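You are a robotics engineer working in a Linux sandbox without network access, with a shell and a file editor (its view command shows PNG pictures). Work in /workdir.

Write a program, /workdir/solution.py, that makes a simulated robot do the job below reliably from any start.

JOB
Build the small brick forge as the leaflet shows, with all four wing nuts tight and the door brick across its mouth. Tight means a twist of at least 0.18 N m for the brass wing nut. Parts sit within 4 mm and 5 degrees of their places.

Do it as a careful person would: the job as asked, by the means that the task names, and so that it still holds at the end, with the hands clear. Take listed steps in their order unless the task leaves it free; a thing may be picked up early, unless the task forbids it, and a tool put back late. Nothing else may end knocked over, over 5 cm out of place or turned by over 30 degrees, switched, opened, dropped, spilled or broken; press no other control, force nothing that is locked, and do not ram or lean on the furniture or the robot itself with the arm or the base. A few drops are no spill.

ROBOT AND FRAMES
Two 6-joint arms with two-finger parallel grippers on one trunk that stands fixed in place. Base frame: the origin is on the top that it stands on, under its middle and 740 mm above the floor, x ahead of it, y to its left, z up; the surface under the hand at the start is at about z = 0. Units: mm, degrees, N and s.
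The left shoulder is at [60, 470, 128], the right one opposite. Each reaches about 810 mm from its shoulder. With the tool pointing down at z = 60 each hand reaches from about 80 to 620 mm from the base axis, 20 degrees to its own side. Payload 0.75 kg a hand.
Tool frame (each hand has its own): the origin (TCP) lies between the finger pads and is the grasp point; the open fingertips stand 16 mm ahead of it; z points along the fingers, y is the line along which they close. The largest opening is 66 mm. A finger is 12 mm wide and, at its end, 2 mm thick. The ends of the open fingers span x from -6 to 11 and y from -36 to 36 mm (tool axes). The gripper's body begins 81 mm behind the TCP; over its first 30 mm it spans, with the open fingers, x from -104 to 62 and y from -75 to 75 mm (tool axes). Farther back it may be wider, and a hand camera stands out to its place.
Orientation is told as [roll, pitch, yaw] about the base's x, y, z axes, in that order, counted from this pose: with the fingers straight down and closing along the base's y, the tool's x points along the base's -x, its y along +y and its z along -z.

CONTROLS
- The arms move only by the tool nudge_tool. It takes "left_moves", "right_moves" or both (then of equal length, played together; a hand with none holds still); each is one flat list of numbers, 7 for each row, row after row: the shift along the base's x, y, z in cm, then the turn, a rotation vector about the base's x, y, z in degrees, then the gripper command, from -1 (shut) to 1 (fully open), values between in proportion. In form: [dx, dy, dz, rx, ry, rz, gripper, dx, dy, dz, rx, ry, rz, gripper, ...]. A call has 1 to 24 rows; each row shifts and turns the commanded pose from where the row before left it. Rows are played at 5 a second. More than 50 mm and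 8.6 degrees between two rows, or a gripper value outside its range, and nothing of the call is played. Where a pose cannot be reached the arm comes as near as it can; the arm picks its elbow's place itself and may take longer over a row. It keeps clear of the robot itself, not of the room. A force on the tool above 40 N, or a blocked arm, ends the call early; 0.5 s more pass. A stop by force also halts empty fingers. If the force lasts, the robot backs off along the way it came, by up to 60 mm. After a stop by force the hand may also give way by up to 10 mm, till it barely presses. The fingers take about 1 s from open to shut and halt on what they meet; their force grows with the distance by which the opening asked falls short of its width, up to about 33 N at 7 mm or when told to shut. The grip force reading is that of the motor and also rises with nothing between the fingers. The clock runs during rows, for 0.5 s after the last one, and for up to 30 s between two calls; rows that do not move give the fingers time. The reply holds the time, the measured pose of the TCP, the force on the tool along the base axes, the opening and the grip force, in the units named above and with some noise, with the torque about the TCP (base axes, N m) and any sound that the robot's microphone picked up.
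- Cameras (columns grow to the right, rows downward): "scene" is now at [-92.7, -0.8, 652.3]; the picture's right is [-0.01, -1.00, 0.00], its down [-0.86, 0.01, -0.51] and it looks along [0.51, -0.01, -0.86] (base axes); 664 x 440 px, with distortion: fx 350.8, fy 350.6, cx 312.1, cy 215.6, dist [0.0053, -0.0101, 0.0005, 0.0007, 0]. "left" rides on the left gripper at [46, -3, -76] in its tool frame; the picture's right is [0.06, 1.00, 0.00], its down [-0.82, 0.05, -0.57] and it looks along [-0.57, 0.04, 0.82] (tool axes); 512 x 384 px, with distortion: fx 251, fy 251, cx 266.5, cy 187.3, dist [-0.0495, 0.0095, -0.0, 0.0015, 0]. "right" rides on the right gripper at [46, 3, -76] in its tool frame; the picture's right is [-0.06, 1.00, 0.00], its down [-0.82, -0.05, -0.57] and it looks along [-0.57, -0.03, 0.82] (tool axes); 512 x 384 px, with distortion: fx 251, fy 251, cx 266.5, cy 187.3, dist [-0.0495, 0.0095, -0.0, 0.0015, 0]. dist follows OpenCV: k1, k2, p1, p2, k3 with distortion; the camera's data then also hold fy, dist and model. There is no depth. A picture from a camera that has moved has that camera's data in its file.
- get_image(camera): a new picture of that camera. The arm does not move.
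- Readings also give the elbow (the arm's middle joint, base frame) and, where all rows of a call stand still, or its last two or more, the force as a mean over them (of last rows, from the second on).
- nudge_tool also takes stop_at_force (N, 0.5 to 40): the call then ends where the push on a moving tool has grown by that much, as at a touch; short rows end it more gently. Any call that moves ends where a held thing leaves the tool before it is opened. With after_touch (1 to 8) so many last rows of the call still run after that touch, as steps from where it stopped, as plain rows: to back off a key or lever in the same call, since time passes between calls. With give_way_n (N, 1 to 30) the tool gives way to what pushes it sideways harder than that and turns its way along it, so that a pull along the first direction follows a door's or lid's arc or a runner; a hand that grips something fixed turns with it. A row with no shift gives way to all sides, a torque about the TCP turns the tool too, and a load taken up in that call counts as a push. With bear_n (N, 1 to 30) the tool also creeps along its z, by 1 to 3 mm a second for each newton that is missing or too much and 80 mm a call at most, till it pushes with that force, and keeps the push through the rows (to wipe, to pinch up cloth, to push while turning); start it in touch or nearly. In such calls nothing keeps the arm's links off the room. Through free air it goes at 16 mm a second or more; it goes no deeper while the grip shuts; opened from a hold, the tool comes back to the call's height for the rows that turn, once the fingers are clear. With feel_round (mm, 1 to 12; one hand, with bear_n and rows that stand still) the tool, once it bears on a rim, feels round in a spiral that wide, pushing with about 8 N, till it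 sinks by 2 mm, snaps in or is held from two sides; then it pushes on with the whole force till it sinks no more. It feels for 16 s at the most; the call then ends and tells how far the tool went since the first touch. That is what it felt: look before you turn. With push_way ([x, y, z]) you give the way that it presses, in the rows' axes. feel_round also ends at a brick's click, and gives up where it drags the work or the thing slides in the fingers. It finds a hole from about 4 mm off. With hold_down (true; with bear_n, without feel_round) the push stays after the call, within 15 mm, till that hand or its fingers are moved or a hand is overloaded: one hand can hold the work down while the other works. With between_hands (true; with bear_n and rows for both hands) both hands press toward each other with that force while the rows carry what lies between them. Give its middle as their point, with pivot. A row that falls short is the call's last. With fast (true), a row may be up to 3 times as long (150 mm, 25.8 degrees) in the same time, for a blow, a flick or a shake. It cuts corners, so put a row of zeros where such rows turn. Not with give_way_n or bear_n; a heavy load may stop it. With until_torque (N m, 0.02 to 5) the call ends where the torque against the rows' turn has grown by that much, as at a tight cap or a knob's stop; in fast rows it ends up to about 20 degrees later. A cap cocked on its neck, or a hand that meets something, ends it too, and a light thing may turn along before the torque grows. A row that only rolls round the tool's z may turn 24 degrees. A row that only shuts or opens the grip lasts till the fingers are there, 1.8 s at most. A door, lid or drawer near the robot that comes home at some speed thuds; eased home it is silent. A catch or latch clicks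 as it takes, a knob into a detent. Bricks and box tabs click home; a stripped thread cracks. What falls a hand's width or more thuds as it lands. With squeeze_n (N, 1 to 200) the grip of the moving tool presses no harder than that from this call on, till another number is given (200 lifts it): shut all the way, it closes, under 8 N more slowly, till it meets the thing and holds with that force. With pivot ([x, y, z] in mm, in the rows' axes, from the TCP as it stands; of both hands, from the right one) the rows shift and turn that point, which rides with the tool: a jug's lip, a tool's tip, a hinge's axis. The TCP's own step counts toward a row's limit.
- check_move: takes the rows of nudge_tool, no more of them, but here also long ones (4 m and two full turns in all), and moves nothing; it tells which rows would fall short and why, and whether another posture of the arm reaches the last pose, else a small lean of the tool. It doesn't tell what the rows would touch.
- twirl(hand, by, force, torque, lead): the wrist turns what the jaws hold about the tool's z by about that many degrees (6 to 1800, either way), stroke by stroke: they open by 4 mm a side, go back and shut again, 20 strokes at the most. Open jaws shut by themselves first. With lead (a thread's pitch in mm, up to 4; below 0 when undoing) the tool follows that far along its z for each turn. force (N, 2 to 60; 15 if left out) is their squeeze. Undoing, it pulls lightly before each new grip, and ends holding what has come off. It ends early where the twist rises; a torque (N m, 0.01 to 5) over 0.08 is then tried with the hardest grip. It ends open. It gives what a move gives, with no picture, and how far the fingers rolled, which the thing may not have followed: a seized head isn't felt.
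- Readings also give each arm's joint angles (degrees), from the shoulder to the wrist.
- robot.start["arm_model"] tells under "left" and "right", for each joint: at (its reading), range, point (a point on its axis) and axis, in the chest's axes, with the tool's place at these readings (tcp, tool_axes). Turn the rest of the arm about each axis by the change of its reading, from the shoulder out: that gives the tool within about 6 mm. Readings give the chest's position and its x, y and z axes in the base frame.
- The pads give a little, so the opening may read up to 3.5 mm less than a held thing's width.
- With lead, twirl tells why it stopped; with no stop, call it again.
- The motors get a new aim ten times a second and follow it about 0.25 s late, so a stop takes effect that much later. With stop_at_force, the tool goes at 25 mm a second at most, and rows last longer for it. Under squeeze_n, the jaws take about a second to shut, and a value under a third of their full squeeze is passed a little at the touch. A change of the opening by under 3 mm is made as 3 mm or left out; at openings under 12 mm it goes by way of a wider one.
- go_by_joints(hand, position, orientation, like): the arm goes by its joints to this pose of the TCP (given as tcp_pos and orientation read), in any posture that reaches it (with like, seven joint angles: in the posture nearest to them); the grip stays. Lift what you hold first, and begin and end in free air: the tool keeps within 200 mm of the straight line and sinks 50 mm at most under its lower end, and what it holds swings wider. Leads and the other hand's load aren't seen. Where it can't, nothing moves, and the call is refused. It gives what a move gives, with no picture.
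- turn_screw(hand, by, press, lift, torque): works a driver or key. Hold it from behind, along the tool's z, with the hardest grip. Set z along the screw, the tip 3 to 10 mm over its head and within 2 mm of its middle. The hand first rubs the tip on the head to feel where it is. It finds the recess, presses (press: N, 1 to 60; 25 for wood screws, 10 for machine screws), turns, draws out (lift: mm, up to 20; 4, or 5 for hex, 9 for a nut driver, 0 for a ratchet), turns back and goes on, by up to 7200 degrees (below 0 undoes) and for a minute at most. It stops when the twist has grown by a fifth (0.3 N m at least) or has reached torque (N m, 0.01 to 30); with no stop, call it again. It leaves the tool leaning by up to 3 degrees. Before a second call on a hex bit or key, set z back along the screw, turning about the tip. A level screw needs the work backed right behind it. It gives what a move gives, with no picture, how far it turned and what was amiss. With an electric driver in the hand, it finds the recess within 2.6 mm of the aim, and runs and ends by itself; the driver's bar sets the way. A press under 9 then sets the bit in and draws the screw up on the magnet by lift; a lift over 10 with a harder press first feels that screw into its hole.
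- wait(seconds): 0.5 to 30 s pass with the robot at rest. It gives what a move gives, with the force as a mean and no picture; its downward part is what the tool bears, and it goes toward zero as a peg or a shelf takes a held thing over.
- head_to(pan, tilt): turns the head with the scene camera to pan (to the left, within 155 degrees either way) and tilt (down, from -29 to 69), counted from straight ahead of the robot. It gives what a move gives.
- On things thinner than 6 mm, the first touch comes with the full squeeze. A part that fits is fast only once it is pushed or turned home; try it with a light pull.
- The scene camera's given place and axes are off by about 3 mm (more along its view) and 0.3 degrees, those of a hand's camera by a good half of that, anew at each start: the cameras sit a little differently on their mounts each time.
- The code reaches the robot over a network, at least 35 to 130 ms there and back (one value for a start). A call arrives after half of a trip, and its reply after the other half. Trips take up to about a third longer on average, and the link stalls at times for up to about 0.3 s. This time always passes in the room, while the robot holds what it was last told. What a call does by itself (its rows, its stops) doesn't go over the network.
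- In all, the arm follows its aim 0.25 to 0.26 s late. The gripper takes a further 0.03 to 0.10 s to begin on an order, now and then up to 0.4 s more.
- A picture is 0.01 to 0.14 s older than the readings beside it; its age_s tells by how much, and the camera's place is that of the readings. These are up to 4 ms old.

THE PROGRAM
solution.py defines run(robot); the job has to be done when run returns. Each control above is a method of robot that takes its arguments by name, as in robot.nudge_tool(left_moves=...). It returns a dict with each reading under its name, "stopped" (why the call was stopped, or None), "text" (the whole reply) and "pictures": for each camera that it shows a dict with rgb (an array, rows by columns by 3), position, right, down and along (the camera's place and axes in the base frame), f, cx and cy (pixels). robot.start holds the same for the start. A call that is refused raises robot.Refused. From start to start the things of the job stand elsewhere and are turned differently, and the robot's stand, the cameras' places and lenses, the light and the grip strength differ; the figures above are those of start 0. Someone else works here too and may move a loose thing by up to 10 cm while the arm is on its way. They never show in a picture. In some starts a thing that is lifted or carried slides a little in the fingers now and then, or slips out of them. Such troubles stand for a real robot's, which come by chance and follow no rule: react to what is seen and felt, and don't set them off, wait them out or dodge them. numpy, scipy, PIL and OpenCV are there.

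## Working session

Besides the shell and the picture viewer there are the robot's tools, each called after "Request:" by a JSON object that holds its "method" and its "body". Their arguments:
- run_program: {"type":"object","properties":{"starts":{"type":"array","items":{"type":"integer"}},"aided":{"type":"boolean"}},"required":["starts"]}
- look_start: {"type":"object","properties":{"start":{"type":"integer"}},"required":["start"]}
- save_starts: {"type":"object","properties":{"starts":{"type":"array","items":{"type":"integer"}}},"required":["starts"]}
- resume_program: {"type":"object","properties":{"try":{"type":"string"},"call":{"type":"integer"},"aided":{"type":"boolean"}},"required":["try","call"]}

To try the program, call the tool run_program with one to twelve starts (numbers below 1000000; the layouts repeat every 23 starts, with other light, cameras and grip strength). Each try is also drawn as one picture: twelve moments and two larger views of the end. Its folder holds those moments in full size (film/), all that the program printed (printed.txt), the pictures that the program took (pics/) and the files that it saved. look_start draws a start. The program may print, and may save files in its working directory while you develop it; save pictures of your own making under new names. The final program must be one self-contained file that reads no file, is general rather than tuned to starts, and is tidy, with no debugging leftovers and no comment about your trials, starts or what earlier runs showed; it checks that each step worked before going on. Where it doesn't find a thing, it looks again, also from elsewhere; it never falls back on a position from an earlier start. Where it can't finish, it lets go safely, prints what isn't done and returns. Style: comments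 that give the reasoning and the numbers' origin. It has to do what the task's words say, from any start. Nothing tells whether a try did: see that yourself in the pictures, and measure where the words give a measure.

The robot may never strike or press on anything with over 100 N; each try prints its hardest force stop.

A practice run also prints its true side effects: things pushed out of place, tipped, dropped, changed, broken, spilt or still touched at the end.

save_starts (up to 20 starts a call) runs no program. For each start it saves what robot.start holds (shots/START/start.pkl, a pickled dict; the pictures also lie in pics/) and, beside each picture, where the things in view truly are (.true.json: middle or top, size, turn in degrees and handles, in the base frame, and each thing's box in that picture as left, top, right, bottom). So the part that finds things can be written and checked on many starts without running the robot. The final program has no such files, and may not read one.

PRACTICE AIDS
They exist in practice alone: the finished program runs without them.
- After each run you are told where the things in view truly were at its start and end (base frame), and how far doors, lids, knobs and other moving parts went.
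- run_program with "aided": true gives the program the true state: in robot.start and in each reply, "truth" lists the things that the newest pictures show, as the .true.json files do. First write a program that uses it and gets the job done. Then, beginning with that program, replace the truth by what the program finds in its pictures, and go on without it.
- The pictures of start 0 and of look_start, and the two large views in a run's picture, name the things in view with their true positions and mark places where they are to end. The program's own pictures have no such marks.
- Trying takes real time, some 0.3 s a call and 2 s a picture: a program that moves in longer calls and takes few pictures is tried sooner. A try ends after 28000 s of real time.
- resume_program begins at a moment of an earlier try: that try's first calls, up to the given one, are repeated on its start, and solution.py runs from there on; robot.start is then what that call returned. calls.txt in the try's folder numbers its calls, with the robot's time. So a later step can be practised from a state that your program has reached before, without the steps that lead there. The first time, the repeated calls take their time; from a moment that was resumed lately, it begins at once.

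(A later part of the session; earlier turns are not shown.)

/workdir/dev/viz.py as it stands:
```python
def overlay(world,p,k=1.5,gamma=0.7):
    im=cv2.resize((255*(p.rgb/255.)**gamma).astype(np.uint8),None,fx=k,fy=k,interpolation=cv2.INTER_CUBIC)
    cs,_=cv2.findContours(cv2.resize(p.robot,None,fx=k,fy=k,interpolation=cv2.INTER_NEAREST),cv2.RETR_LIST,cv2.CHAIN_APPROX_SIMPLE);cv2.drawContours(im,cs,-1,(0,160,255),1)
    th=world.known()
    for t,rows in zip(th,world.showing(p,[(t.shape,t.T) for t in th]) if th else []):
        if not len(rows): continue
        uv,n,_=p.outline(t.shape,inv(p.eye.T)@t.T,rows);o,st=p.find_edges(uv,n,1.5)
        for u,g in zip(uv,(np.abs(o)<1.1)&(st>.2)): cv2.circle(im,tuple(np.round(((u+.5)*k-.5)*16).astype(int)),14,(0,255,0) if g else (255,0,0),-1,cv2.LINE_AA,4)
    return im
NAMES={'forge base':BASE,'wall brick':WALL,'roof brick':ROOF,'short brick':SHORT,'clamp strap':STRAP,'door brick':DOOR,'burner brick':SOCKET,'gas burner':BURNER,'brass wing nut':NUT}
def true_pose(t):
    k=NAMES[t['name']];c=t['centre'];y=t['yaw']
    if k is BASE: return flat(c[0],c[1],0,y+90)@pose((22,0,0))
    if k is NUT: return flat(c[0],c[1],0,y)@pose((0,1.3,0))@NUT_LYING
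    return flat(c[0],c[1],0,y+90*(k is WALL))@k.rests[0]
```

```bash
cd /workdir; cat src/75_hands.py; cat dev/harness.py
```

```text
# ---------------------------------------------------------------------------
# Taking parts, putting them in place, and screwing the wing nuts on.
# ---------------------------------------------------------------------------

PITCH = 1.25  # of the rods' thread, in mm a turn
# N m at the wrist. The job asks for 0.18 at the nut, and the wrist's own friction takes up to 0.1.
TIGHT = 0.42
# The last joint's angle at the end of a stroke; the fork then stands this far ahead of the wings' line.
STROKE_END, FORK_LEAD = 90.0, 39.0


class Hands(Scout):
    def verify(self, arm, thing, planned):
        """Looks at a part that is about to be taken, which has to be near where the plan had it."""
        self.world.loosen(thing, spread(1, 1) * ON_TABLE ** 2)
        picture = self.look(arm)
        if thing.local is not None and picture.supports.get(thing, 0) < 0.5:
            self.world.lose(thing)
            if not self.world.detect(picture, [thing.kind], planned[:3, 3], 120 + thing.shape.radius, usual=False):
                self.vanished = True
        if thing.local is not None:
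            thing.local = thing.local @ min(thing.kind.same, key=lambda same: gap(planned, thing.T @ same)[1])
        if thing.local is None or max(gap(planned, thing.T)) > 14:
            raise Trouble(f"the {thing.kind.name} is not where it was")

    def pick(self, thing, stop):
        arm, grip, world = stop.arm, stop.grip, self.world
        self.make_way(arm)
        planned = thing.T
        # The burner topples at a touch, so the first look is from over its top. Small things get a closer one.
        first, *closer = {BURNER: (95, 45), NUT: (HOVER, 22), STRAP: (HOVER, 22), DOOR: (HOVER, 22)}.get(thing.kind, (HOVER,))
        hover = next(T for h in (first, first - 15, HOVER - 15) for T in [raised(stop.tool, h)]
                     if arm.reach(T) is not None or h == HOVER - 15)
        self.travel(arm, hover, stop.opening)
        self.verify(arm, thing, planned)
        for height in closer:
            arm.follow(arm.line(raised(thing.T @ grip.tool, height)), 14)
            self.verify(arm, thing, planned)
        if not self.plan.take_hold(arm, thing.kind, thing.T, grip, self.plan.obstacles(thing)):
            raise Trouble(f"no room for this grip on the {thing.kind.name}")
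        tool = thing.T @ grip.tool
        fine = thing.kind in (NUT, STRAP)
        clear = 10 if fine else 30
        arm.follow(arm.line(raised(tool, clear)), 14)
        arm.settle(raised(tool, clear), (1.5, 1.5, 4, 1.5, 1.5, 1.5), tries=3)
        # Fingertips that go right down to the table would be held by it, so they are lined up just before.
        rest = 4.5 * (move(tool, TIPS)[2] < 6)
        ready = arm.short_of(tool, rest)
        arm.follow(arm.line(raised(ready, 2 - rest / 4)), 10, free=False)
        if arm.miss(ready)[2] < -10:
            raise Trouble(f"the fingers met something over the {thing.kind.name}")
        off = arm.settle(ready, (0.9, 0.9, 0.9 + rest / 6, 1, 1, 1) if fine else (1.5, 1.5, 1.5, 1, 1, 1), 12 * Z, tries=5)
        if rest and off < 3:
            arm.dip(0.5 - arm.miss(tool)[2], 6)
        if off > 3 or arm.miss(tool)[2] < -5:
            raise Trouble(f"the fingers do not get down round the {thing.kind.name}")
        held = inv(arm.T) @ thing.T
        # The grip is full at 7 mm short. Stopping there lets a nut that turns drop rather than wedge on a finger.
        arm.set_opening(grip.width - 8.5 if is_lying(thing.kind, thing.T) and thing.kind is NUT else 0)
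        if not -4.5 < arm.width - grip.width < 2.5:
            width = arm.width
            world.loosen(thing, spread(8, 10) * ON_TABLE ** 2)
            arm.set_opening(stop.opening)
            raise Trouble(f"the fingers closed to {width:.1f} mm on the {thing.kind.name}")
        # The pads centre the part and square it up; along them it stays where it was.
        shift = twist_between(inv(grip.tool), held) * [1, 0, 1, 0, 1, 0]
        world.set(thing, arm.T @ twisted(inv(grip.tool), shift), IN_HAND, arm)
        arm.load, arm.grip = thing, grip
        self.lift_clear(arm, 30)
        self.check_load(arm)

    def check_load(self, arm):
        """Looks at what a hand holds, and returns the picture."""
        if arm.is_empty():
            raise Trouble(f"the {arm.load.kind.name} has left the fingers")
        picture = self.look(arm)
        if picture.supports.get(arm.load, 0) < 0.4:
            raise Trouble(f"the {arm.load.kind.name} does not show in the fingers")
        return picture

    def check_forge(self, picture):
        """The forge has to show where it is thought to be."""
        supports = [picture.supports[thing] for thing in self.world.forge() if thing in picture.supports]
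        if supports and max(supports) < 0.5:
            self.world.base.doubts += 1
            raise Trouble("the forge is not where it was")

    def place(self, goal, stop):
        """Brings the part in a hand to a goal and lets go."""
        arm, world, plan = stop.arm, self.world, self.plan
        thing, kind = arm.load, arm.load.kind
        frame = Node(local=np.eye(4)) if not goal.final else world.known(SOCKET)[0] if kind is BURNER else world.base
        local = inv(frame.T) @ goal.T

        def tool(height):
            return raised(frame.T @ local, height) @ inv(thing.local)

        self.make_way(arm)
        self.travel(arm, plan.entry(kind, goal, tool(0)))
        if goal.final:
            self.check_forge(self.check_load(arm))
            stop = plan.set_in(arm, kind, goal._replace(T=frame.T @ local), plan.as_held(arm).grip, plan.obstacles(thing), 0.5)
            if stop is None:
                raise Trouble(f"the {kind.name} sits badly in the fingers")
            if kind is NUT:
                self.start_thread(arm, tool, goal.gate)
                return
            self.thread_in(arm, tool, goal.gate)
        arm.follow(arm.line(tool(stop.drop + 2)), 9, free=not goal.final)
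        if kind in (SHORT, SOCKET, DOOR) and goal.final:  # no rod guides these
            self.look(arm)
            arm.settle(tool(stop.drop + 2), (0.9, 0.9, 2, 1.5, 1.5, 1), tries=3)
        arm.dip(-arm.miss(tool(stop.drop - 1))[2])
        if arm.miss(tool(stop.drop))[2] < -6:
            raise Trouble(f"the {kind.name} does not go down")
        arm.set_opening(stop.opening)
        arm.load = None
        world.set_down(thing, frame.T @ local, 2, 2)
        if tilt_of(goal.T) > 10:  # it has dropped onto its foot, or lies on its side; a finger may be under it
            if kind is not NUT:
                arm.follow(arm.line(arm.T @ pose(-30 * Z)), 10)
            thing.sketchy = True
        self.rise(arm, 45)

    def thread_in(self, arm, tool, gate):
        """Lines a part up just over its rods or its gap, and lowers it the first few mm."""
        def ready():
            return arm.short_of(tool(gate), 4)
        thing = arm.load
        snug = {SHORT: 0.8, SOCKET: 0.6, DOOR: 1.0}.get(thing.kind, 0.45)
        slack = (snug, snug, 1.5, 0.7, 0.7, snug * (8 if thing.kind is BURNER else 0.8))
        for _ in range(8):
            arm.follow(arm.line(ready()), 10)
            self.check_load(arm)
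            foot = move(thing.local, Z * thing.shape.low[2])
            arm.settle(ready(), slack, foot)
            arm.dip(11 - arm.miss(ready(), foot)[2], 6)
            if arm.miss(tool(gate), foot)[2] > 2.5:
                return
            self.check_load(arm)
            arm.dip(-5, 6)
        raise Trouble(f"the {thing.kind.name} does not go in")

    def start_thread(self, arm, tool, gate):
        """Sets a nut on its rod and turns it, lightly pressed, till it holds against a pull. Then lets go."""
        def turned(angle, height):
            return about(tool(0) @ nut.local, -angle) @ tool(height)

        def reached(angle):
            return arm.reach(turned(angle, gate + 4)) is not None
        nut = arm.load
        ahead, back = (list(itertools.takewhile(reached, way * np.arange(15, 181, 15))) for way in (1, -1))
        starts = [0] + [a - FIRST_TURN for a in ahead if a % FIRST_TURN == 0][1:] + [a for a in back if a % FIRST_TURN == 0]
        for angle in itertools.islice(itertools.cycle(starts), 6):
            arm.follow(arm.arc(tool(0) @ nut.local, arm.short_of(turned(angle, gate), 3)), 12)
            self.check_load(arm)
            if is_askew(arm):
                raise Trouble("the wing nut has turned askew in the fingers")
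            foot, ready = nut.local[:3, 3], arm.short_of(turned(angle, gate), 3)
            arm.settle(ready, (0.5, 0.5, 1.5, 1, 1, 4), foot)
            arm.dip(7 - arm.miss(ready, foot)[2], 6)
            arm.follow([arm.angles_for(turned(angle + a, gate - 3.5)) for a in np.linspace(0, FIRST_TURN, 7)[1:]], 20, free=False)
            low = move(arm.T, foot)[2]
            arm.dip(-7, 6)
            if move(arm.T, foot)[2] - low < 2.5 and arm.width > 25:
                on_rod = raised(tool(0) @ nut.local, gate - 1)
                self.world.set(nut, flat(*on_rod[:3, 3], yaw_of(arm.T @ nut.local)), spread(0.5, (1, 1, 5)), self.world.base)
                arm.load, arm.opening = None, PAST_WINGS
                arm.play([aim_for(arm.q)], rests=2)
                self.rise(arm, 25)
                return
        raise Trouble("the wing nut's thread does not take")

    def screw_down(self, nut):
        """Turns a nut that has taken the thread till it is seated and tight."""
        arm, R = self.plan.fork(nut)
        self.make_way(arm)
        tight = stiff = False
        for _ in range(14):
            over = raised(astride(nut.T[:3, 3], R), 28)
            if norm(arm.miss(over)[:3]) > 25:
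                self.travel(arm, arm.tool_at(self.fork_angles(arm, nut, over)), PAST_WINGS)
            else:
                arm.opening = PAST_WINGS
                arm.follow([np.r_[arm.angles_for(over)[:5], arm.q[5]]], 14)
            left = self.height_of(arm, nut)
            if tight and left < 3:
                return
            if left > 1.2 and not stiff:
                tight, stiff = False, self.run_down(arm, nut, R, min(7, round((left - 0.7) / (PITCH / 2))))
            else:
                tight, stiff = self.tighten(arm, nut, R), False
        raise Trouble("the wing nut does not get tight")

    def height_of(self, arm, nut):
        """Looks at a nut on its rod, and returns how far it still is over the strap."""
        world, was = self.world, nut.T
        for mm, degrees in ((1, 10), (3, 50), (3, 50)):
            world.set(nut, was, spread((0.4, 0.4, mm), (0.5, 0.5, degrees)), world.base)
            picture = self.look(arm)
            self.check_forge(picture)
            if picture.supports.get(nut, 0) > 0.55:
                return nut.local[2, 3] - STRAP_TOP
        world.lose(nut)
        raise Trouble("the wing nut is not on its rod")

    def fork_angles(self, arm, nut, T):
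        """The angles for a pose of the tool, rolled back as far as it can with the wings along the pads."""
        q = np.r_[arm.angles_for(T)[:5], 0]
        q[5] = (yaw_of(inv(arm.tool_at(q)) @ nut.T) + 160) % 180 - 160
        return q

    def run_down(self, arm, nut, R, strokes):
        """Spins a nut down by half turns: the fingers, a little apart, push its wings round like a fork.
        Returns whether it has become stiff."""
        trim = np.zeros(3)
        for _ in range(strokes):
            goal = astride(nut.T[:3, 3], R)
            low, high = (self.fork_angles(arm, nut, pose(trim + Z * h) @ goal) for h in (0, 10))
            high[5] = low[5]
            arm.set_aim(aim_for(high))
            arm.opening = FORK
            arm.play([aim_for(low)], rests=2)
            astray = abs(arm.width - FORK) > 3
            stiff = not astray and arm.roll(STROKE_END, pace=36, until_torque=0.15)
            miss = arm.miss(goal, TIPS)[:3]
            pushed = max(0, arm.q[5] - FORK_LEAD - low[5])
            nut.local = raised(nut.local, -PITCH * pushed / 360) @ turn(Z, -pushed)
            arm.opening = PAST_WINGS
            arm.play([aim_for(np.r_[high[:5], arm.q[5] - 5])], rests=2)
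            if stiff or astray or norm(miss) > 6:
                return bool(stiff)
            trim = np.clip(trim + 0.35 * miss, -3, 3)
        return False

    def tighten(self, arm, nut, R):
        """One slow stroke with the fingers shut on the boss. Returns whether the nut has taken the full twist."""
        goal = astride(nut.T[:3, 3], R)
        low, high = (self.fork_angles(arm, nut, raised(goal, h)) for h in (0, 10))
        high[5] = low[5]
        arm.set_aim(aim_for(high))
        arm.opening = 24
        arm.follow([low], 10, free=False)
        arm.settle(arm.tool_at(low), (1.2, 1.2, 1.2, 2, 2, 8), TIPS, tries=3)
        arm.opening = 8
        arm.play([aim_for(arm.q)], rests=3)

        def gripping():  # the boss is 11 to 14 mm thick, and the wings wedge the fingers apart as they bear
            return 9 < arm.width < 23 and norm(arm.miss(goal, TIPS)[:2]) < 4.5
        tight = False
        if gripping() and arm.roll(min(low[5] + 200, STROKE_END + 30), pace=20, until_torque=0.2):
            for _ in range(10):
                if not gripping():
                    break
                if arm.twist > TIGHT:
                    arm.call("wait", seconds=0.5)
                    tight = arm.twist > 0.8 * TIGHT
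                    if tight:
                        break
                arm.roll(arm.aim[5] + 4)
        pushed = max(0, arm.q[5] - 10 - low[5])
        nut.local = raised(nut.local, -PITCH * pushed / 360) @ turn(Z, -pushed)
        arm.opening = 30
        arm.play([aim_for(arm.q)], rests=2)
        return tight

# ======================= development harness =======================
import pickle, os, time, traceback, glob
CAP = int(open('/workdir/dev/CAP').read())
np.set_printoptions(precision=2, suppress=True, linewidth=200)
exec(open('/workdir/dev/viz.py').read())
class Dev:
    own = 0; calls = 0; t = 0; depth = 0; job = None; frozen = None
def say(*a):
    with open('notes.txt', 'a') as f: print(f'[{Dev.calls} {Dev.t:.0f}s]' + '  ' * Dev.depth, *a, file=f)
class Spy:
    def __init__(s, robot): s.robot = robot; s.start = robot.start; s.Refused = robot.Refused
    def __getattr__(s, name):
        def f(**k):
            Dev.own += 1
            if Dev.own > CAP: raise SystemExit
            r = getattr(s.robot, name)(**k); Dev.calls += 1; Dev.t = r.get('time_s', Dev.t); Dev.last = r
            extra = [l for l in r['text'].split('\n') if not l.startswith(('left_', 'right_', 'chest', 'head pan', 'time_s', 'taken')) and 'allow a turn' not in l and l.strip()]
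            if extra or r['stopped']: say('  !!', name, r['stopped'], str(extra)[:400])
            if name == 'get_image':
                with open('pics.pkl', 'ab') as g: pickle.dump((Dev.calls, k['camera'], {a: b for a, b in r['pictures'][k['camera']].items() if a != 'rgb'}, r.get('truth'), snapshot(Dev.job) if os.path.exists('/workdir/dev/SNAP') else None), g)
            return r
        return f
def brief(a):
    if isinstance(a, Arm): return a.side
    if isinstance(a, Node): return f'{a.kind.name}@{a.T[:3,3].round(1)}/{yaw_of(a.T):.0f}' if a.local is not None else a.kind.name
    if isinstance(a, Kind): return a.name
    if isinstance(a, Stop): return f'Stop({a.arm.side} {brief(a.tool)} o{a.opening:.0f} d{a.drop})'
    if isinstance(a, Goal): return f'Goal({brief(a.T)} {a.final})'
    if isinstance(a, np.ndarray) and a.shape == (4, 4): return f'<{a[:3,3].round(1)} y{yaw_of(a):.0f} t{tilt_of(a):.0f}>'
    if isinstance(a, Picture) or callable(a): return '.'
    if isinstance(a, (list, tuple)): return '[' + ','.join(brief(x) for x in a[:6]) + ']'
    return str(a)[:70]
def trace(cls, name):
    f = getattr(cls, name)
    def g(self, *a, **k):
        say(name, *[brief(x) for x in a]); Dev.depth += 1
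        try: return f(self, *a, **k)
        except Trouble as e:
            if not hasattr(e, 'told'): e.told = 1; say('TROUBLE', e)
            raise
        finally: Dev.depth -= 1
    setattr(cls, name, g)
for c in Job.__mro__[:-1]:
  for n, f in list(vars(c).items()):
    if callable(f) and n not in ('__init__', 'look', 'missing', 'make_way', 'park', 'check_load', 'rise', 'build', 'travel', 'loose', 'seen', 'review', 'check_forge', 'fork_angles', 'view_by_either', 'advance', 'glance', 'lift_clear'): trace(c, n)
for n in ('advance', 'check_load', 'check_forge', 'travel'):
    def quiet(f):
        def g(self, *a, **k):
            try: return f(self, *a, **k)
            except Trouble as e:
                if not hasattr(e, 'told'): e.told = 1; say('TROUBLE', e)
                raise
        return g
    setattr(Job, n, quiet(getattr(Job, n)))
def wrap(cls, name):
    def deco(h):
        f = getattr(cls, name); setattr(cls, name, lambda self, *a, **k: h(f, self, *a, **k))
    return deco
def shot(w, p, tag=''):
    os.makedirs('ov', exist_ok=True); cv2.imwrite(f'ov/{Dev.calls:04d}{tag}.jpg', overlay(w, p)[:, :, ::-1], [1, 88])
@wrap(World, 'look')
def _(f, w, cam):
    before = {t: t.local.copy() for t in w.known()}; arm = w.eyes[cam].parent; t0 = time.process_time()
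    T0 = arm.T; p = f(w, cam)
    txt = ' '.join(f'{t.kind.name[:6]}{"*" if t.parent in w.arms else ""}:{s:.2f}' + (f'({gap(before[t], t.local)[0]:.1f},{gap(before[t], t.local)[1]:.1f})' if max(gap(before[t], t.local)) > 0.5 else '') for t, s in p.supports.items())
    say('look', cam, f'corr {twist_between(T0, arm.T)[:3].round(1)} {gap(T0, arm.T)[1]:.1f}' if cam != 'scene' else '', txt, f'cpu {time.process_time() - t0:.1f}')
    shot(w, p); return p
@wrap(World, 'detect')
def _(f, w, p, kinds, *a, **k):
    t0 = time.process_time(); r = f(w, p, kinds, *a, **k)
    if r: say('found', [(brief(t), round(float(t.merit), 2)) for t in r], f'cpu {time.process_time() - t0:.1f}'); shot(w, p, 'd')
    return r
@wrap(Arm, 'settle')
def _(f, arm, goal, slack, point=(0, 0, 0), **k):
    c = Dev.calls; m0 = arm.miss(goal, point); r = f(arm, goal, slack, point, **k)
    say('settle', (m0 / [1, 1, 1, DEG, DEG, DEG]).round(1), '->', (arm.miss(goal, point) / [1, 1, 1, DEG, DEG, DEG]).round(2), Dev.calls - c, 'calls'); return r
@wrap(Arm, 'follow')
def _(f, arm, path, pace=40, free=True):
    q0 = arm.q.copy(); f(arm, path, pace, free)
    with open('moves.pkl', 'ab') as g: pickle.dump(dict(call=Dev.calls, side=arm.side, q0=q0, path=path, aim=arm.aim, q=arm.q, free=free, pace=pace, load=arm.load and arm.load.kind.name, com=arm.load and arm.load.local[:3, 3], F=arm.reply[arm.side + '_contact_force']), g)
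    if pace != 40: say('follow', len(path), pace, '' if free else 'contact', 'lag', twist_between(arm.T, arm.tool_at(path[-1]))[:3].round(1), 'at', arm.T[:3, 3].round(1), 'q3', round(arm.q[2]), 'F', arm.reply[arm.side + '_contact_force'], 'w', arm.width)
@wrap(Arm, 'set_opening')
def _(f, arm, *a, **k):
    f(arm, *a, **k); say('opening', a, arm.width, arm.reply[arm.side + '_grasp_force'])
@wrap(Arm, 'roll')
def _(f, arm, *a, **k):
    q0 = arm.q[5]; b = inv(Dev.job.world.base.T); t0 = move(b @ arm.T, TIPS); w0 = arm.width; r = f(arm, *a, **k)
    say('roll', round(q0), '->', round(arm.q[5], 1), 'STOP' if r else '', 'tips', t0.round(1), move(b @ arm.T, TIPS).round(1), 'lean', round(180 - tilt_of(arm.T), 1), 'q3', round(arm.q[2]), 'tw', round(arm.twist, 2), 'w', w0, arm.width); return r
@wrap(Hands, 'height_of')
def _(f, job, arm, nut):
    r = f(job, arm, nut); say('height', round(r, 2), brief(nut), [(t['centre'], t['yaw']) for t in Dev.last.get('truth', []) if 'nut' in t['name'] and t['centre'][2] > 100 or 'base' in t['name']]); return r
@wrap(Planner, 'route')
def _(f, pl, *a):
    t0 = time.process_time(); r = f(pl, *a); say('route', brief(r), f'cpu {time.process_time() - t0:.1f}'); return r
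@wrap(Job, 'step')
def _(f, job, number):
    checkpoint(job, number)
    if number >= LAST: raise SystemExit
    return f(job, number)
def snapshot(job):
    w = job.world; ix = lambda n: None if n is None else w.nodes.index(n)
    nodes = [{k: (('#', ix(v)) if isinstance(v, (Node, Arm)) else list(v) if k == 'grip' and v else v) for k, v in vars(n).items() if k not in ('robot', 'kind', 'shape', 'reply')} for n in w.nodes]
    return pickle.dumps(dict(nodes=nodes, P=w.P, rack=w.rack, last_view=w.last_view, parts={k: ix(v) for k, v in job.parts.items()}, finished=job.done, calls=Dev.calls))
def restore(job, blob):
    d = pickle.loads(blob); w = job.world
    for n, s in zip(w.nodes, d['nodes']):
        for k, v in s.items(): setattr(n, k, w.nodes[v[1]] if isinstance(v, tuple) and len(v) == 2 and v[0] == '#' else Grip(*v) if k == 'grip' and v else v)
    w.P, w.rack, w.last_view = d['P'], d['rack'], d['last_view']
    job.parts = {k: w.nodes[v] for k, v in d.get('parts', d.get('done')).items()}; job.done = d.get('finished', set(job.parts)); Dev.calls = d['calls']
def checkpoint(job, number):
    r = job.robot.wait(seconds=0.5)
    os.makedirs('/workdir/tmp/ck', exist_ok=True)
    key = '_'.join(str(v) for v in [r['time_s']] + [round(x) for x in r['left_tcp_pos'] + r['right_tcp_pos']])
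    pickle.dump((number, snapshot(job), r['time_s'], r['left_tcp_pos'] + r['right_tcp_pos']), open(f'/workdir/tmp/ck/{os.path.basename(os.getcwd())}_{Dev.calls}.pkl', 'wb'))
    say('CHECKPOINT step', number, 'call', Dev.calls)
def resume(robot):
    s = robot.start; best = None
    for f in glob.glob('/workdir/tmp/ck/*.pkl'):
        number, blob, t, pos = pickle.load(open(f, 'rb'))
        d = abs(t - s['time_s']) + np.abs(np.array(pos) - (s['left_tcp_pos'] + s['right_tcp_pos'])).max()
        if best is None or d < best[0]: best = d, number, blob, f
    first = pickle.load(open('/workdir/shots/0/start.pkl', 'rb')); robot.start = dict(s, pictures=first['pictures'])
    job = Job(robot); restore(job, best[2]); say('resumed', best[0], best[3])
    for a in job.world.arms:
        a.read(s)
        if hasattr(a, 'bias'): a.forget_aim(); del a.bias
    return job, best[1]
real_run = globals().get('run')
def run(robot):
    robot = Spy(robot); t0 = time.process_time()
    try:
        if robot.start['time_s'] > 1:
            job, number = resume(robot); Dev.job = job
            if EXPERIMENT: exec(open(EXPERIMENT).read(), globals()); experiment(job)
            else:
                for n in range(number, len(STEPS)): job.step(n)
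                if hasattr(job, 'finish'): job.finish()
        elif EXPERIMENT:
            Dev.job = job = Job(robot); exec(open(EXPERIMENT).read(), globals()); experiment(job)
        elif real_run:
            init = Job.__init__
            def hook(s, *a): init(s, *a); Dev.job = s
            Job.__init__ = hook; real_run(robot)
        else:
            Dev.job = job = Job(robot); job.build()
    except SystemExit: pass
    except BaseException:
        say(traceback.format_exc()); print(traceback.format_exc()[-700:])
    w = Dev.job.world
    say('END', [(brief(t), t.built_in) for t in w.known()]); print('calls', Dev.calls, 'time', Dev.t, 'cpu', round(time.process_time() - t0), 'done', len(Dev.job.done), 'troubles', open('notes.txt').read().count('TROUBLE'))
```

```bash
cd /workdir; cat src/40_arm.py src/30_picture.py
```

```text
# ---------------------------------------------------------------------------
# An arm: its chain, its errors, its bulk, and moving it in spite of the joints' friction.
# Joint angles are in degrees and turn the same way for both arms.
# ---------------------------------------------------------------------------

# Link sizes as arm_model gives them.
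UPPER_ARM, FOREARM, HAND = np.array([59.55, 0, 300.0]), 300.0, 199.7
# The joints' ranges less some room for corrections. The elbow is straight at 11.2 degrees; the
# wrist stays bent one way, so that each pose has one posture and no path meets a singularity.
LOW = np.array([-150, -95, 19, -165, 18, -168.0])
HIGH = np.array([150, 67, 168, 165, 122, 168.0])
# A joint stops within about this of where its friction should stop it.
SCATTER = np.array([0.06, 0.18, 0.12, 0.06, 0.07, 0.07])
OPEN = 66.0
TIPS = 16 * Z  # the point between the fingertips, in the tool's frame
UNTURNED = np.diag([-1.0, 1, -1])  # the tool's axes at orientation [0, 0, 0]
# The two edges of a finger that outline it for the hand's camera, from its pad, in the tool's axes.
FINGER_EDGES = (((-0.06, -0.75, 16.27), (-28.12, 6.71, -65.53)), ((7.1, 2.65, 20.24), (17.44, 24.49, -31.09)))


def chain(q):
    """The tool's pose from the shoulder, and each joint's axis and a point on it."""
    a = np.asarray(q) * DEG
    turret = rot(Z * a[0])
    elbow = turret @ rot(Y * a[1]) @ UPPER_ARM
    forearm = turret @ rot(Y * (a[1] + a[2] - math.pi / 2))
    wrist = elbow + FOREARM * forearm[:, 0]
    fork = forearm @ rot(X * a[3]) @ rot(Y * a[4])
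    tool = pose(wrist + HAND * fork[:, 0], fork @ rot(X * a[5]) @ rot(Y * math.pi / 2))
    axes = np.array([Z, turret[:, 1], turret[:, 1], forearm[:, 0], fork[:, 1], fork[:, 0]])
    return tool, axes, np.array([0 * Z, 0 * Z, elbow, wrist, wrist, wrist])


def aim_for(q, ways=0):
    """The aims that just move the joints on from q in these ways (1, -1, or 0 to rest). Weight pulls
    a joint off its aim, and friction holds it within a band; at the shoulder both grow with the reach."""
    out = norm(chain(q)[2][3, :2]) / 500
    return q + [0, -1.1 * out, -0.45, 0, 0, 0] + ways * np.array([0.17, 0.35 + 0.45 * out, 0.42, 0.15, 0.24, 0.2])


def solve_chain(T):
    """The angles that bring the tool to a pose given from the shoulder; a straight arm if it is too far."""
    wrist = T[:3, 3] - HAND * T[:3, 2]
    upper, crook = norm(UPPER_ARM), math.atan2(UPPER_ARM[0], UPPER_ARM[2])
    bend = math.acos(min(1, max(-1, (wrist @ wrist - upper ** 2 - FOREARM ** 2) / (2 * upper * FOREARM))))
    swing = math.atan2(wrist[1], wrist[0])
    lean = (math.atan2(math.hypot(wrist[0], wrist[1]), wrist[2]) - crook
            - math.atan2(FOREARM * math.sin(bend), upper + FOREARM * math.cos(bend)))
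    M = (rot(Z * swing) @ rot(Y * (lean + bend + crook - math.pi / 2))).T @ T[:3, :3] @ rot(-Y * math.pi / 2)
    return np.array([swing, lean, bend + crook, math.atan2(M[1, 0], -M[2, 0]),
                     math.acos(min(1, max(-1, M[0, 0]))), math.atan2(M[0, 1], M[0, 2])]) / DEG


@functools.lru_cache(None)
def gripper(width):
    """The fingers, rail, camera, bracket and motor in the tool's frame, measured on pictures of a hand."""
    solids = [box((-32, 32), (-76, 76), (-112, -81), 9), box((32, 63), (-20, 20), (-110, -76), 9),
              box((-112, -32), (-29, 29), (-150, -101), 12), box((-36, 36), (-46, 46), (-190, -112), 15)]
    for s in (1, -1):
        def ring(x, y, z):
            return [(a * x, s * (width / 2 + b), z) for a, b in ((-1, y[0]), (1, y[0]), (1, y[1]), (-1, y[1]))]
        solids += [Solid(ring(6, (0, 2.5), 16), ring(30, (3, 26), -52)), Solid(ring(30, (3, 26), -52), ring(30, (3, 36), -81), 9)]
    return Shape(solids)


def finger_outlines(width):
    """Convex clouds, in the tool's frame, that cover what the hand's camera sees of the fingers."""
    blade = [(6.7, -0.7, 16.8), (-4.5, -0.7, 16), (6.7, 2.5, 16.8), (12.5, 4, -31), (13.5, 27, -33), (-30, 5, -54), (-30, 40, -60)]
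    knuckle = [(x, y, z) for x, z in ((17, -40), (28, -48), (28, -60), (18, -62)) for y in (4, 19)]
    root = [(x, y, z) for x, z in ((19, -58), (-30, -54), (-30, -72), (19, -70)) for y in (4.5, 28)]
    return [(np.array(cloud) + Y * width / 2) * [1, s, 1] for cloud in (blade, knuckle, root) for s in (1, -1)]


def find_mount(picture, mount, width, random):
    """Where a hand's camera truly sits, from the outline of its own fingers, and how much of that outline fits."""
    sides = [(np.array(edge) + Y * width / 2) * [1, s, 1] for edge in FINGER_EDGES for s in (1, -1)]
    edges = types.SimpleNamespace(points=np.vstack([a + np.linspace(0.05, 0.85, 20)[:, None] * (b - a) for a, b in sides]),
                                  tangents=np.repeat([unit(b - a) for a, b in sides], 20, axis=0))
    for mm, blur in ((2.2, 6), (0.8, 3), (0.4, 1.5)):
        mounts = twisted_many(mount, random.normal(size=(2000, 6)) * [mm, mm, mm, 0, 0, 0])
        pixels, normals, _ = picture.outline(edges, np.linalg.inv(mounts), slice(None))
        mount = mounts[picture.edge_support(pixels, normals, blur).mean(1).argmax()]
    for reach in (3, 2, 1.5):
        pixels, normals, Q = picture.outline(edges, inv(mount), slice(None))
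        offsets, strengths = picture.find_edges(pixels, normals, reach)
        weights = np.clip((strengths - 0.15) / 0.4, 0, 1) / (1 + (offsets / (0.25 * reach)) ** 2) ** 2
        A = -np.einsum("ni,nij->nj", normals, picture.slopes(Q)) @ mount[:3, :3].T
        mount = pose(np.linalg.solve(A.T @ (A * weights[:, None]) + np.eye(3), A.T @ (weights * offsets))) @ mount
    return mount, np.sort((weights > 0.2).reshape(4, -1).mean(1))[1]


class Trouble(Exception):
    """A step did not come off as planned."""


class Missing(Trouble):
    """A part is nowhere to be seen."""


class Arm:
    ERRORS = 18  # joint offsets, the shoulder's twist, and a twist of the tool that fades as the arm moves on

    def __init__(self, robot, side):
        self.robot, self.side = robot, side
        self.shoulder = np.array([60.0, 470.0 if side == "left" else -470.0, 128.0])
        self.offsets, self.mounting, self.drift = np.zeros(6), np.zeros(6), np.zeros(6)
        self.at = None  # where these errors lie in the world's state
        self.read(robot.start)
        self.forget_aim()
        self.opening = OPEN
        self.load, self.grip = None, None

    def forget_aim(self):
        """Rows only shift the robot's commanded pose, which is never told. It is guessed, as joint angles."""
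        self.aim, self.aim_spread = aim_for(self.q), np.diag((4 * SCATTER) ** 2)

    def read(self, reply):
        R = Rotation.from_euler("xyz", reply[self.side + "_orientation"], degrees=True).as_matrix()
        self.told = pose(reply[self.side + "_tcp_pos"], R @ UNTURNED)
        self.q = solve_chain(pose(-self.shoulder) @ self.told)
        self.width = reply[self.side + "_width"]
        self.reply = reply

    def root(self):
        return twisted(pose(self.shoulder), self.mounting)

    def tool_at(self, q):
        """Where the tool truly is when the joints read q."""
        return twisted(self.root() @ chain(q + self.offsets)[0], self.drift)

    @property
    def T(self):
        return self.tool_at(self.q)

    def angles_for(self, T):
        return solve_chain(inv(self.root()) @ twisted(T, -self.drift)) - self.offsets

    def reach(self, T):
        """The readings at which the tool is truly at T, or None where it cannot get there."""
        q = self.angles_for(T)
        return q if (q > LOW).all() and (q < HIGH).all() and q[2] + self.offsets[2] > LOW[2] - 4 else None

    def joint_twists(self, q):
        """The tool's twist about the origin for one degree of each joint."""
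        _, axes, points = chain(q + self.offsets)
        root = self.root()
        axes = axes @ root[:3, :3].T
        return np.vstack([np.cross(move(root, points), axes).T, axes.T]) * DEG

    def slopes(self, size):
        J = np.zeros((6, size))
        J[:, self.at] = np.hstack([self.joint_twists(self.q), lever(self.shoulder), lever(self.T[:3, 3])])
        return J

    def correct(self, step):
        self.offsets, self.mounting, self.drift = np.split(np.r_[self.offsets, self.mounting, self.drift] + step, 3)

    def balls(self, q):
        """The middles of balls of 45 mm radius that cover the upper arm, forearm and wrist."""
        tool, _, points = chain(q)
        elbow, wrist = points[2], points[3]
        return self.shoulder + np.vstack([np.linspace(0.4 * elbow, elbow, 4), np.linspace(elbow, wrist, 8)[1:],
                                          wrist + 45 * tool[:3, 2]])

    def call(self, name, **arguments):
        reply = getattr(self.robot, name)(**arguments)
        self.read(reply)
        return reply

    def play(self, aims, pace=40.0, rests=1, **options):
        """Takes the joints' aim through a list of angles, at most pace mm a row. Returns why it stopped early."""
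        rows, here = [], self.aim
        for aim in aims:
            far, angle = np.max([gap(chain(here + (aim - here) * s)[0], chain(here + (aim - here) * (s + 0.1))[0])
                                 for s in (0, 0.45, 0.9)], 0) * 10
            rolling = np.abs(aim - here)[:5].max() < 1e-6
            count = max(1, math.ceil(far / pace), math.ceil(angle / (min(20, pace / 2) if rolling else min(7.8, pace / 3))))
            poses = [chain(q)[0] for q in np.linspace(here, aim, count + 1)]
            rows += [twist_between(a, b) / [10, 10, 10, DEG, DEG, DEG] for a, b in zip(poses, poses[1:])]
            here = aim
        # Each row is carried out with an error of about 0.5 mm, which stays in the commanded pose.
        wander = np.linalg.inv(lever(-self.tool_at(here)[:3, 3]) @ self.joint_twists(np.maximum(here, LOW - 3)))
        self.aim, self.aim_spread = here, self.aim_spread + len(rows) * wander @ spread(0.5, 0.06) @ wander.T
        rows += [np.zeros(6)] * rests
        for first in range(0, len(rows), 24):
            moves = [float(v) for row in rows[first:first + 24] for v in (*row, 2 * self.opening / OPEN - 1)]
            reply = self.call("nudge_tool", **{self.side + "_moves": moves}, **options)
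            if reply["stopped"] or "out of reach" in reply["text"]:
                self.forget_aim()  # the robot goes on from about where the arm is
                return reply["stopped"] or "out of reach"
        return None

    def follow(self, path, pace=40.0, free=True):
        """Leads the joints along a list of angles, each with its aim ahead by its friction."""
        aims, ways = [], np.zeros(6)
        for last, q in zip([self.q, *path], path):
            before, ways = ways, np.clip((q - last) / 0.04, -1, 1)
            if pace < 20 and np.abs(aim_for(q, ways) - aim_for(q, before)).max() > 0.2:
                aims.append(aim_for(last, ways))
            aims.append(aim_for(q, ways))
        stopped = self.play(aims, pace)
        if stopped:
            raise Trouble(f"the {self.side} arm was stopped: {stopped}")
        if free:
            self.learn_aim(self.q - last, ways, len(path) == 1)

    def learn_aim(self, step, ways, single):
        """A joint that has moved has its aim at the edge of its band; one that stuck has it inside."""
        moved = (np.abs(step) > 0.12) & (single | (step * ways > 0))
        inside = np.clip(self.aim, aim_for(self.q, -0.7), aim_for(self.q, 0.7))
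        stuck = ~moved & (np.abs(ways) == 1) & single
        off = np.where(moved, aim_for(self.q, np.sign(step)), inside) - self.aim
        H, S = np.eye(6)[moved | stuck], self.aim_spread
        gain = S @ H.T @ np.linalg.inv(H @ (S + np.diag(0.5 * SCATTER ** 2)) @ H.T)
        self.aim, self.aim_spread = self.aim + gain @ H @ off, S - gain @ H @ S + np.diag(0.3 * SCATTER ** 2)

    def miss(self, goal, point=(0, 0, 0)):
        """The twist from the tool to a goal, told at a point of the tool's frame."""
        return twist_between(self.T @ pose(point), goal @ pose(point))

    def settle(self, goal, slack, point=(0, 0, 0), tries=8):
        """Brings the tool to a pose. slack is the miss that is just allowed at the point, for each
        part of a twist (mm, degrees). Returns the miss as a multiple of the slack."""
        weights = 1 / (np.asarray(slack, float) * [1, 1, 1, DEG, DEG, DEG])
        for attempt in range(tries + 1):
            miss = weights * self.miss(goal, point)
            # Friction alone reads up to 9 N upward; more than 16 means that the hand rests on something.
            if np.abs(miss).max() < 1 or attempt == tries or self.reply[self.side + "_contact_force"][2] > 16:
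                return np.abs(miss).max()
            J = weights[:, None] * lever(-move(self.T, point)) @ self.joint_twists(self.q)
            # Each joint that is moved adds its own scatter, so only those are moved that earn it.
            best, step = np.inf, None
            for chosen in itertools.islice(itertools.product((False, True), repeat=6), 1, None):
                chosen = np.array(chosen)
                part = np.linalg.lstsq(J[:, chosen], miss, rcond=None)[0]
                cost = ((miss - J[:, chosen] @ part) ** 2).sum() + ((J * SCATTER)[:, chosen] ** 2).sum() + (part ** 2).sum() / 50
                if cost < best:
                    best, step = cost, np.zeros(6)
                    step[chosen] = part
            self.follow([self.q + step])

    def line(self, goal, step=12.0):
        """The angles along a straight line from the tool to a pose."""
        here = self.T
        twist = twist_between(here, goal)
        count = max(1, math.ceil(max(norm(twist[:3]), 200 * norm(twist[3:])) / step))
        return [self.angles_for(twisted(here, twist * (i + 1) / count)) for i in range(count)]

    def arc(self, centre, goal):
        """The angles along a way to a pose that swings round the upright line through a centre."""
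        angle = twist_between(self.T, goal)[5] / DEG
        rest = twist_between(self.T, about(centre, -angle) @ goal)
        shares = np.linspace(0, 1, 2 + int(abs(angle) / 10))[1:]
        return [self.angles_for(about(centre, angle * s) @ twisted(self.T, rest * s)) for s in shares]

    def dipped(self, q, depth):
        """The angles after the tool has sunk by a depth with the shoulder's pitch alone. The other
        joints then stay held by their friction, so this short move adds no sideways scatter."""
        twist = lever(-self.tool_at(q)[:3, 3]) @ self.joint_twists(q)[:, 1]
        return q - np.eye(6)[1] * depth / twist[2]

    def short_of(self, T, depth):
        """The pose from which a dip by this depth ends at T."""
        return self.tool_at(self.dipped(self.angles_for(T), -depth))

    def dip(self, depth, pace=9.0, free=False):
        self.follow([self.dipped(self.q, depth)], pace, free)

    def roll(self, angle, **options):
        """Turns the last joint alone to an angle. Returns why it stopped early."""
        return self.play([np.r_[self.aim[:5], angle]], **options)

    def set_aim(self, aim):
        """Goes to an aim that is told outright, which clears what the rows' errors have added up to."""
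        T = pose(self.shoulder) @ chain(aim)[0]
        mirror = [-1, 1, 1, -1, 1, -1] if self.side == "left" else 1
        try:
            stopped = self.call("go_by_joints", hand=self.side, position=T[:3, 3].tolist(), like=np.insert(aim * mirror, 2, 0).tolist(),
                                orientation=Rotation.from_matrix(T[:3, :3] @ UNTURNED).as_euler("xyz", degrees=True).tolist())["stopped"]
            self.forget_aim()
            self.aim = self.aim if stopped else aim
        except self.robot.Refused:
            stopped = self.play([np.r_[aim[:5], self.aim[5]], aim])
        if stopped:
            raise Trouble(f"the {self.side} arm was stopped: {stopped}")

    @property
    def twist(self):
        """The torque (N m) with which the hand turns something clockwise."""
        return -self.told[:3, 2] @ self.reply[self.side + "_wrist_torque"]

    def is_empty(self):
        return self.width < self.opening + 3

    def set_opening(self, width):
        self.opening = min(OPEN, max(0.0, width))
        self.play([], rests=2)
# ---------------------------------------------------------------------------
# Pictures: the lens model, and finding the edges of known shapes.
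# ---------------------------------------------------------------------------


class Picture:
    def __init__(self, data):
        self.rgb = np.asarray(data["rgb"])
        self.height, self.width = self.rgb.shape[:2]
        self.f = np.array([data["f"], data.get("fy", data["f"])], float)
        self.centre = np.array([data["cx"], data["cy"]], float)
        self.dist = np.asarray(data.get("dist", np.zeros(5)), float)
        u, _, v = np.linalg.svd(np.array([data["right"], data["down"], data["along"]], float).T)
        self.told = pose(data["position"], u @ v)
        # Edges are sought in the root of the brightness and in two colour differences, which are
        # weighted up: a shaded brick is as dark as the table, but greyer.
        root = np.sqrt(self.rgb.astype(np.float32) + 6)
        mix = np.array([[1 / 3, 1 / 3, 1 / 3], [0.8, 0, -0.8], [-0.6, 1.2, -0.6]], np.float32)
        self.tones = cv2.GaussianBlur(root @ mix.T, (0, 0), 0.6)
        self.maps = {}
        self.colours = {}
        self.robot = np.zeros((self.height, self.width), np.uint8)  # 1 where the robot is in the way

    def project(self, Q):
        """The pixels of points given in the camera's frame."""
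        k1, k2, p1, p2, k3 = self.dist
        depth = np.maximum(Q[..., 2], 1.0)
        x, y = np.clip(Q[..., 0] / depth, -2, 2), np.clip(Q[..., 1] / depth, -2, 2)
        r2 = x * x + y * y
        gain = 1 + r2 * (k1 + r2 * (k2 + r2 * k3))
        u = x * gain + 2 * p1 * x * y + p2 * (r2 + 2 * x * x)
        v = y * gain + p1 * (r2 + 2 * y * y) + 2 * p2 * x * y
        return np.stack([u, v], -1) * self.f + self.centre

    def slopes(self, Q):
        """How the pixels of these points change with them: N x 2 x 3."""
        here = self.project(Q)
        return np.stack([(self.project(Q + 0.05 * e) - here) / 0.05 for e in np.eye(3)], -1)

    def rays(self, pixels):
        K = np.array([[self.f[0], 0, self.centre[0]], [0, self.f[1], self.centre[1]], [0, 0, 1]])
        flat_points = cv2.undistortPoints(np.asarray(pixels, float).reshape(-1, 1, 2), K, self.dist)[:, 0]
        return np.c_[flat_points, np.ones(len(flat_points))]

    def inside(self, pixels, border=3):
        return ((pixels >= border) & (pixels <= np.array([self.width, self.height]) - 1 - border)).all(-1)

    def sample(self, image, pixels):
        pixels = pixels.astype(np.float32)
        return cv2.remap(image, pixels[..., 0], pixels[..., 1], cv2.INTER_LINEAR, borderMode=cv2.BORDER_REPLICATE)

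    def pick(self, image, pixels, *layer):
        """The values of the nearest pixels; 0 outside the picture."""
        u = np.clip(pixels[..., 0] + 0.5, 0, self.width - 1).astype(int)
        v = np.clip(pixels[..., 1] + 0.5, 0, self.height - 1).astype(int)
        return image[(*layer, v, u)] * self.inside(pixels, 0)

    def clear(self, pixels):
        return self.inside(pixels) & (self.pick(self.robot, pixels) == 0)

    def paint(self, mask, Q, rim=0, value=1):
        """Marks the outline of a convex body, given by its corners in the camera's frame."""
        if Q[:, 2].max() > 20:
            hull = cv2.convexHull(np.round(self.project(Q)).astype(np.int32))
            cv2.fillConvexPoly(mask, hull, value)
            cv2.polylines(mask, [hull], True, value, 2 * rim + 1)

    def sort_colours(self, table_pixels):
        """Evidence (0 to 1) for each colour, judged against the table, which takes out the camera's cast."""
        logs = np.log(cv2.GaussianBlur(self.rgb.astype(np.float32), (0, 0), 0.8) + 8)
        red, green, blue = logs.transpose(2, 0, 1)
        tints = np.dstack([red - blue, green - (red + blue) / 2, green])
        table = np.stack([self.pick(tints[..., i], table_pixels) for i in range(3)], 1)
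        if len(table) > 20:
            tints -= np.median(table[table[:, 0] >= np.percentile(table[:, 0], 75) - 0.15], 0)
        else:
            tints -= [0.46, 0.07, 4.65]  # the table under ordinary light
        warm, yellow, light = tints.transpose(2, 0, 1)
        # Against the table, bricks and steel are 0.2 to 0.4 less warm, the red bricks 0.2 warmer
        # and 0.03 less yellow, brass 0.1 to 0.3 yellower; the table itself scatters by 0.04 and 0.01.
        grey = np.clip((-warm - 0.08) / 0.1, 0, 1)
        brass = np.clip((yellow - 0.045) / 0.05, 0, 1)
        reddish = np.clip((warm - 3 * yellow - 0.1) / 0.12, 0, 1) * (1 - brass) * (warm > 0)
        glint = np.clip((light - 0.4) / 0.2, 0, 1) * (cv2.dilate(brass, np.ones((7, 7))) > 0.9)
        self.colours = {"grey": grey, "red": reddish, "brass": np.maximum(brass, glint),
                        "dark": grey * np.clip((0.5 - light) / 0.4, 0, 1),
                        "wood": np.clip((yellow - 0.005) / 0.02, 0, 1) * (1 - brass) * np.clip((light + 0.3) / 0.3, 0, 1)}

    def find_edges(self, pixels, normals, reach):
        """For each point the offset along its normal to the likeliest edge, and that edge's strength."""
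        steps = np.arange(-math.ceil(reach) - 1.5, math.ceil(reach) + 2, 0.5)
        line = pixels[:, None] + steps[None, :, None] * normals[:, None]
        sideways = normals[:, None, ::-1] * [1, -1]
        profile = sum(self.sample(self.tones, line + s * sideways) for s in (-1, 0, 1)) / 3
        slope = norm(profile[:, 2:] - profile[:, :-2], axis=2)
        left, middle, right = slope[:, :-2], slope[:, 1:-1], slope[:, 2:]
        steps = steps[2:-2]
        peak = (middle >= left) & (middle > right)
        merit = peak * np.minimum(middle, 1.0) * np.exp(-0.5 * (steps / (0.7 * reach)) ** 2)
        rows, best = np.arange(len(pixels)), merit.argmax(1)
        a, b, c = left[rows, best], middle[rows, best], right[rows, best]
        fine = np.clip(0.25 * (c - a) / np.maximum(2 * b - a - c, 1e-6), -0.25, 0.25)
        return steps[best] + fine, b * peak[rows, best]

    def edge_maps(self, blur):
        """Eight maps, one for each direction, of how near a pixel is to an edge across that direction."""
        if "sharp" not in self.maps:
            gx, gy = (cv2.Sobel(self.tones, cv2.CV_32F, *d) / 8 for d in ((1, 0), (0, 1)))
            xx, yy, xy = (gx * gx).sum(2), (gy * gy).sum(2), (gx * gy).sum(2)
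            strength = np.clip((np.sqrt(xx + yy) - 0.12) / 0.45, 0, 1)
            double = np.arctan2(2 * xy, xx - yy)
            self.maps["sharp"] = [strength * np.maximum(np.cos(double - k * math.pi / 4), 0) ** 2 for k in range(8)]
        if blur not in self.maps:
            size = 2 * round(0.7 * blur) + 1
            disc = cv2.getStructuringElement(cv2.MORPH_ELLIPSE, (size, size))
            self.maps[blur] = np.array([cv2.GaussianBlur(cv2.dilate(m.astype(np.float32), disc), (0, 0), 0.6 * blur)
                                        for m in self.maps["sharp"]])
        return self.maps[blur]

    def edge_support(self, pixels, normals, blur):
        """Edge evidence (0 to 1) at pixels (... x N x 2) for edges with these normals."""
        way = np.round(np.arctan2(normals[..., 1], normals[..., 0]) / (math.pi / 8)).astype(int) % 8
        return self.pick(self.edge_maps(blur), pixels, way)

    def outline(self, shape, poses, rows):
        """Pixels and normals of a shape's edge points, for one pose in the camera's frame or many."""
        R = np.swapaxes(poses[..., :3, :3], -1, -2)
        Q, D = shape.points[rows] @ R + poses[..., None, :3, 3], shape.tangents[rows] @ R
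        along = unit(D[..., :2] * Q[..., 2:] - Q[..., :2] * D[..., 2:])
        return self.project(Q), along[..., ::-1] * [1, -1], Q
```

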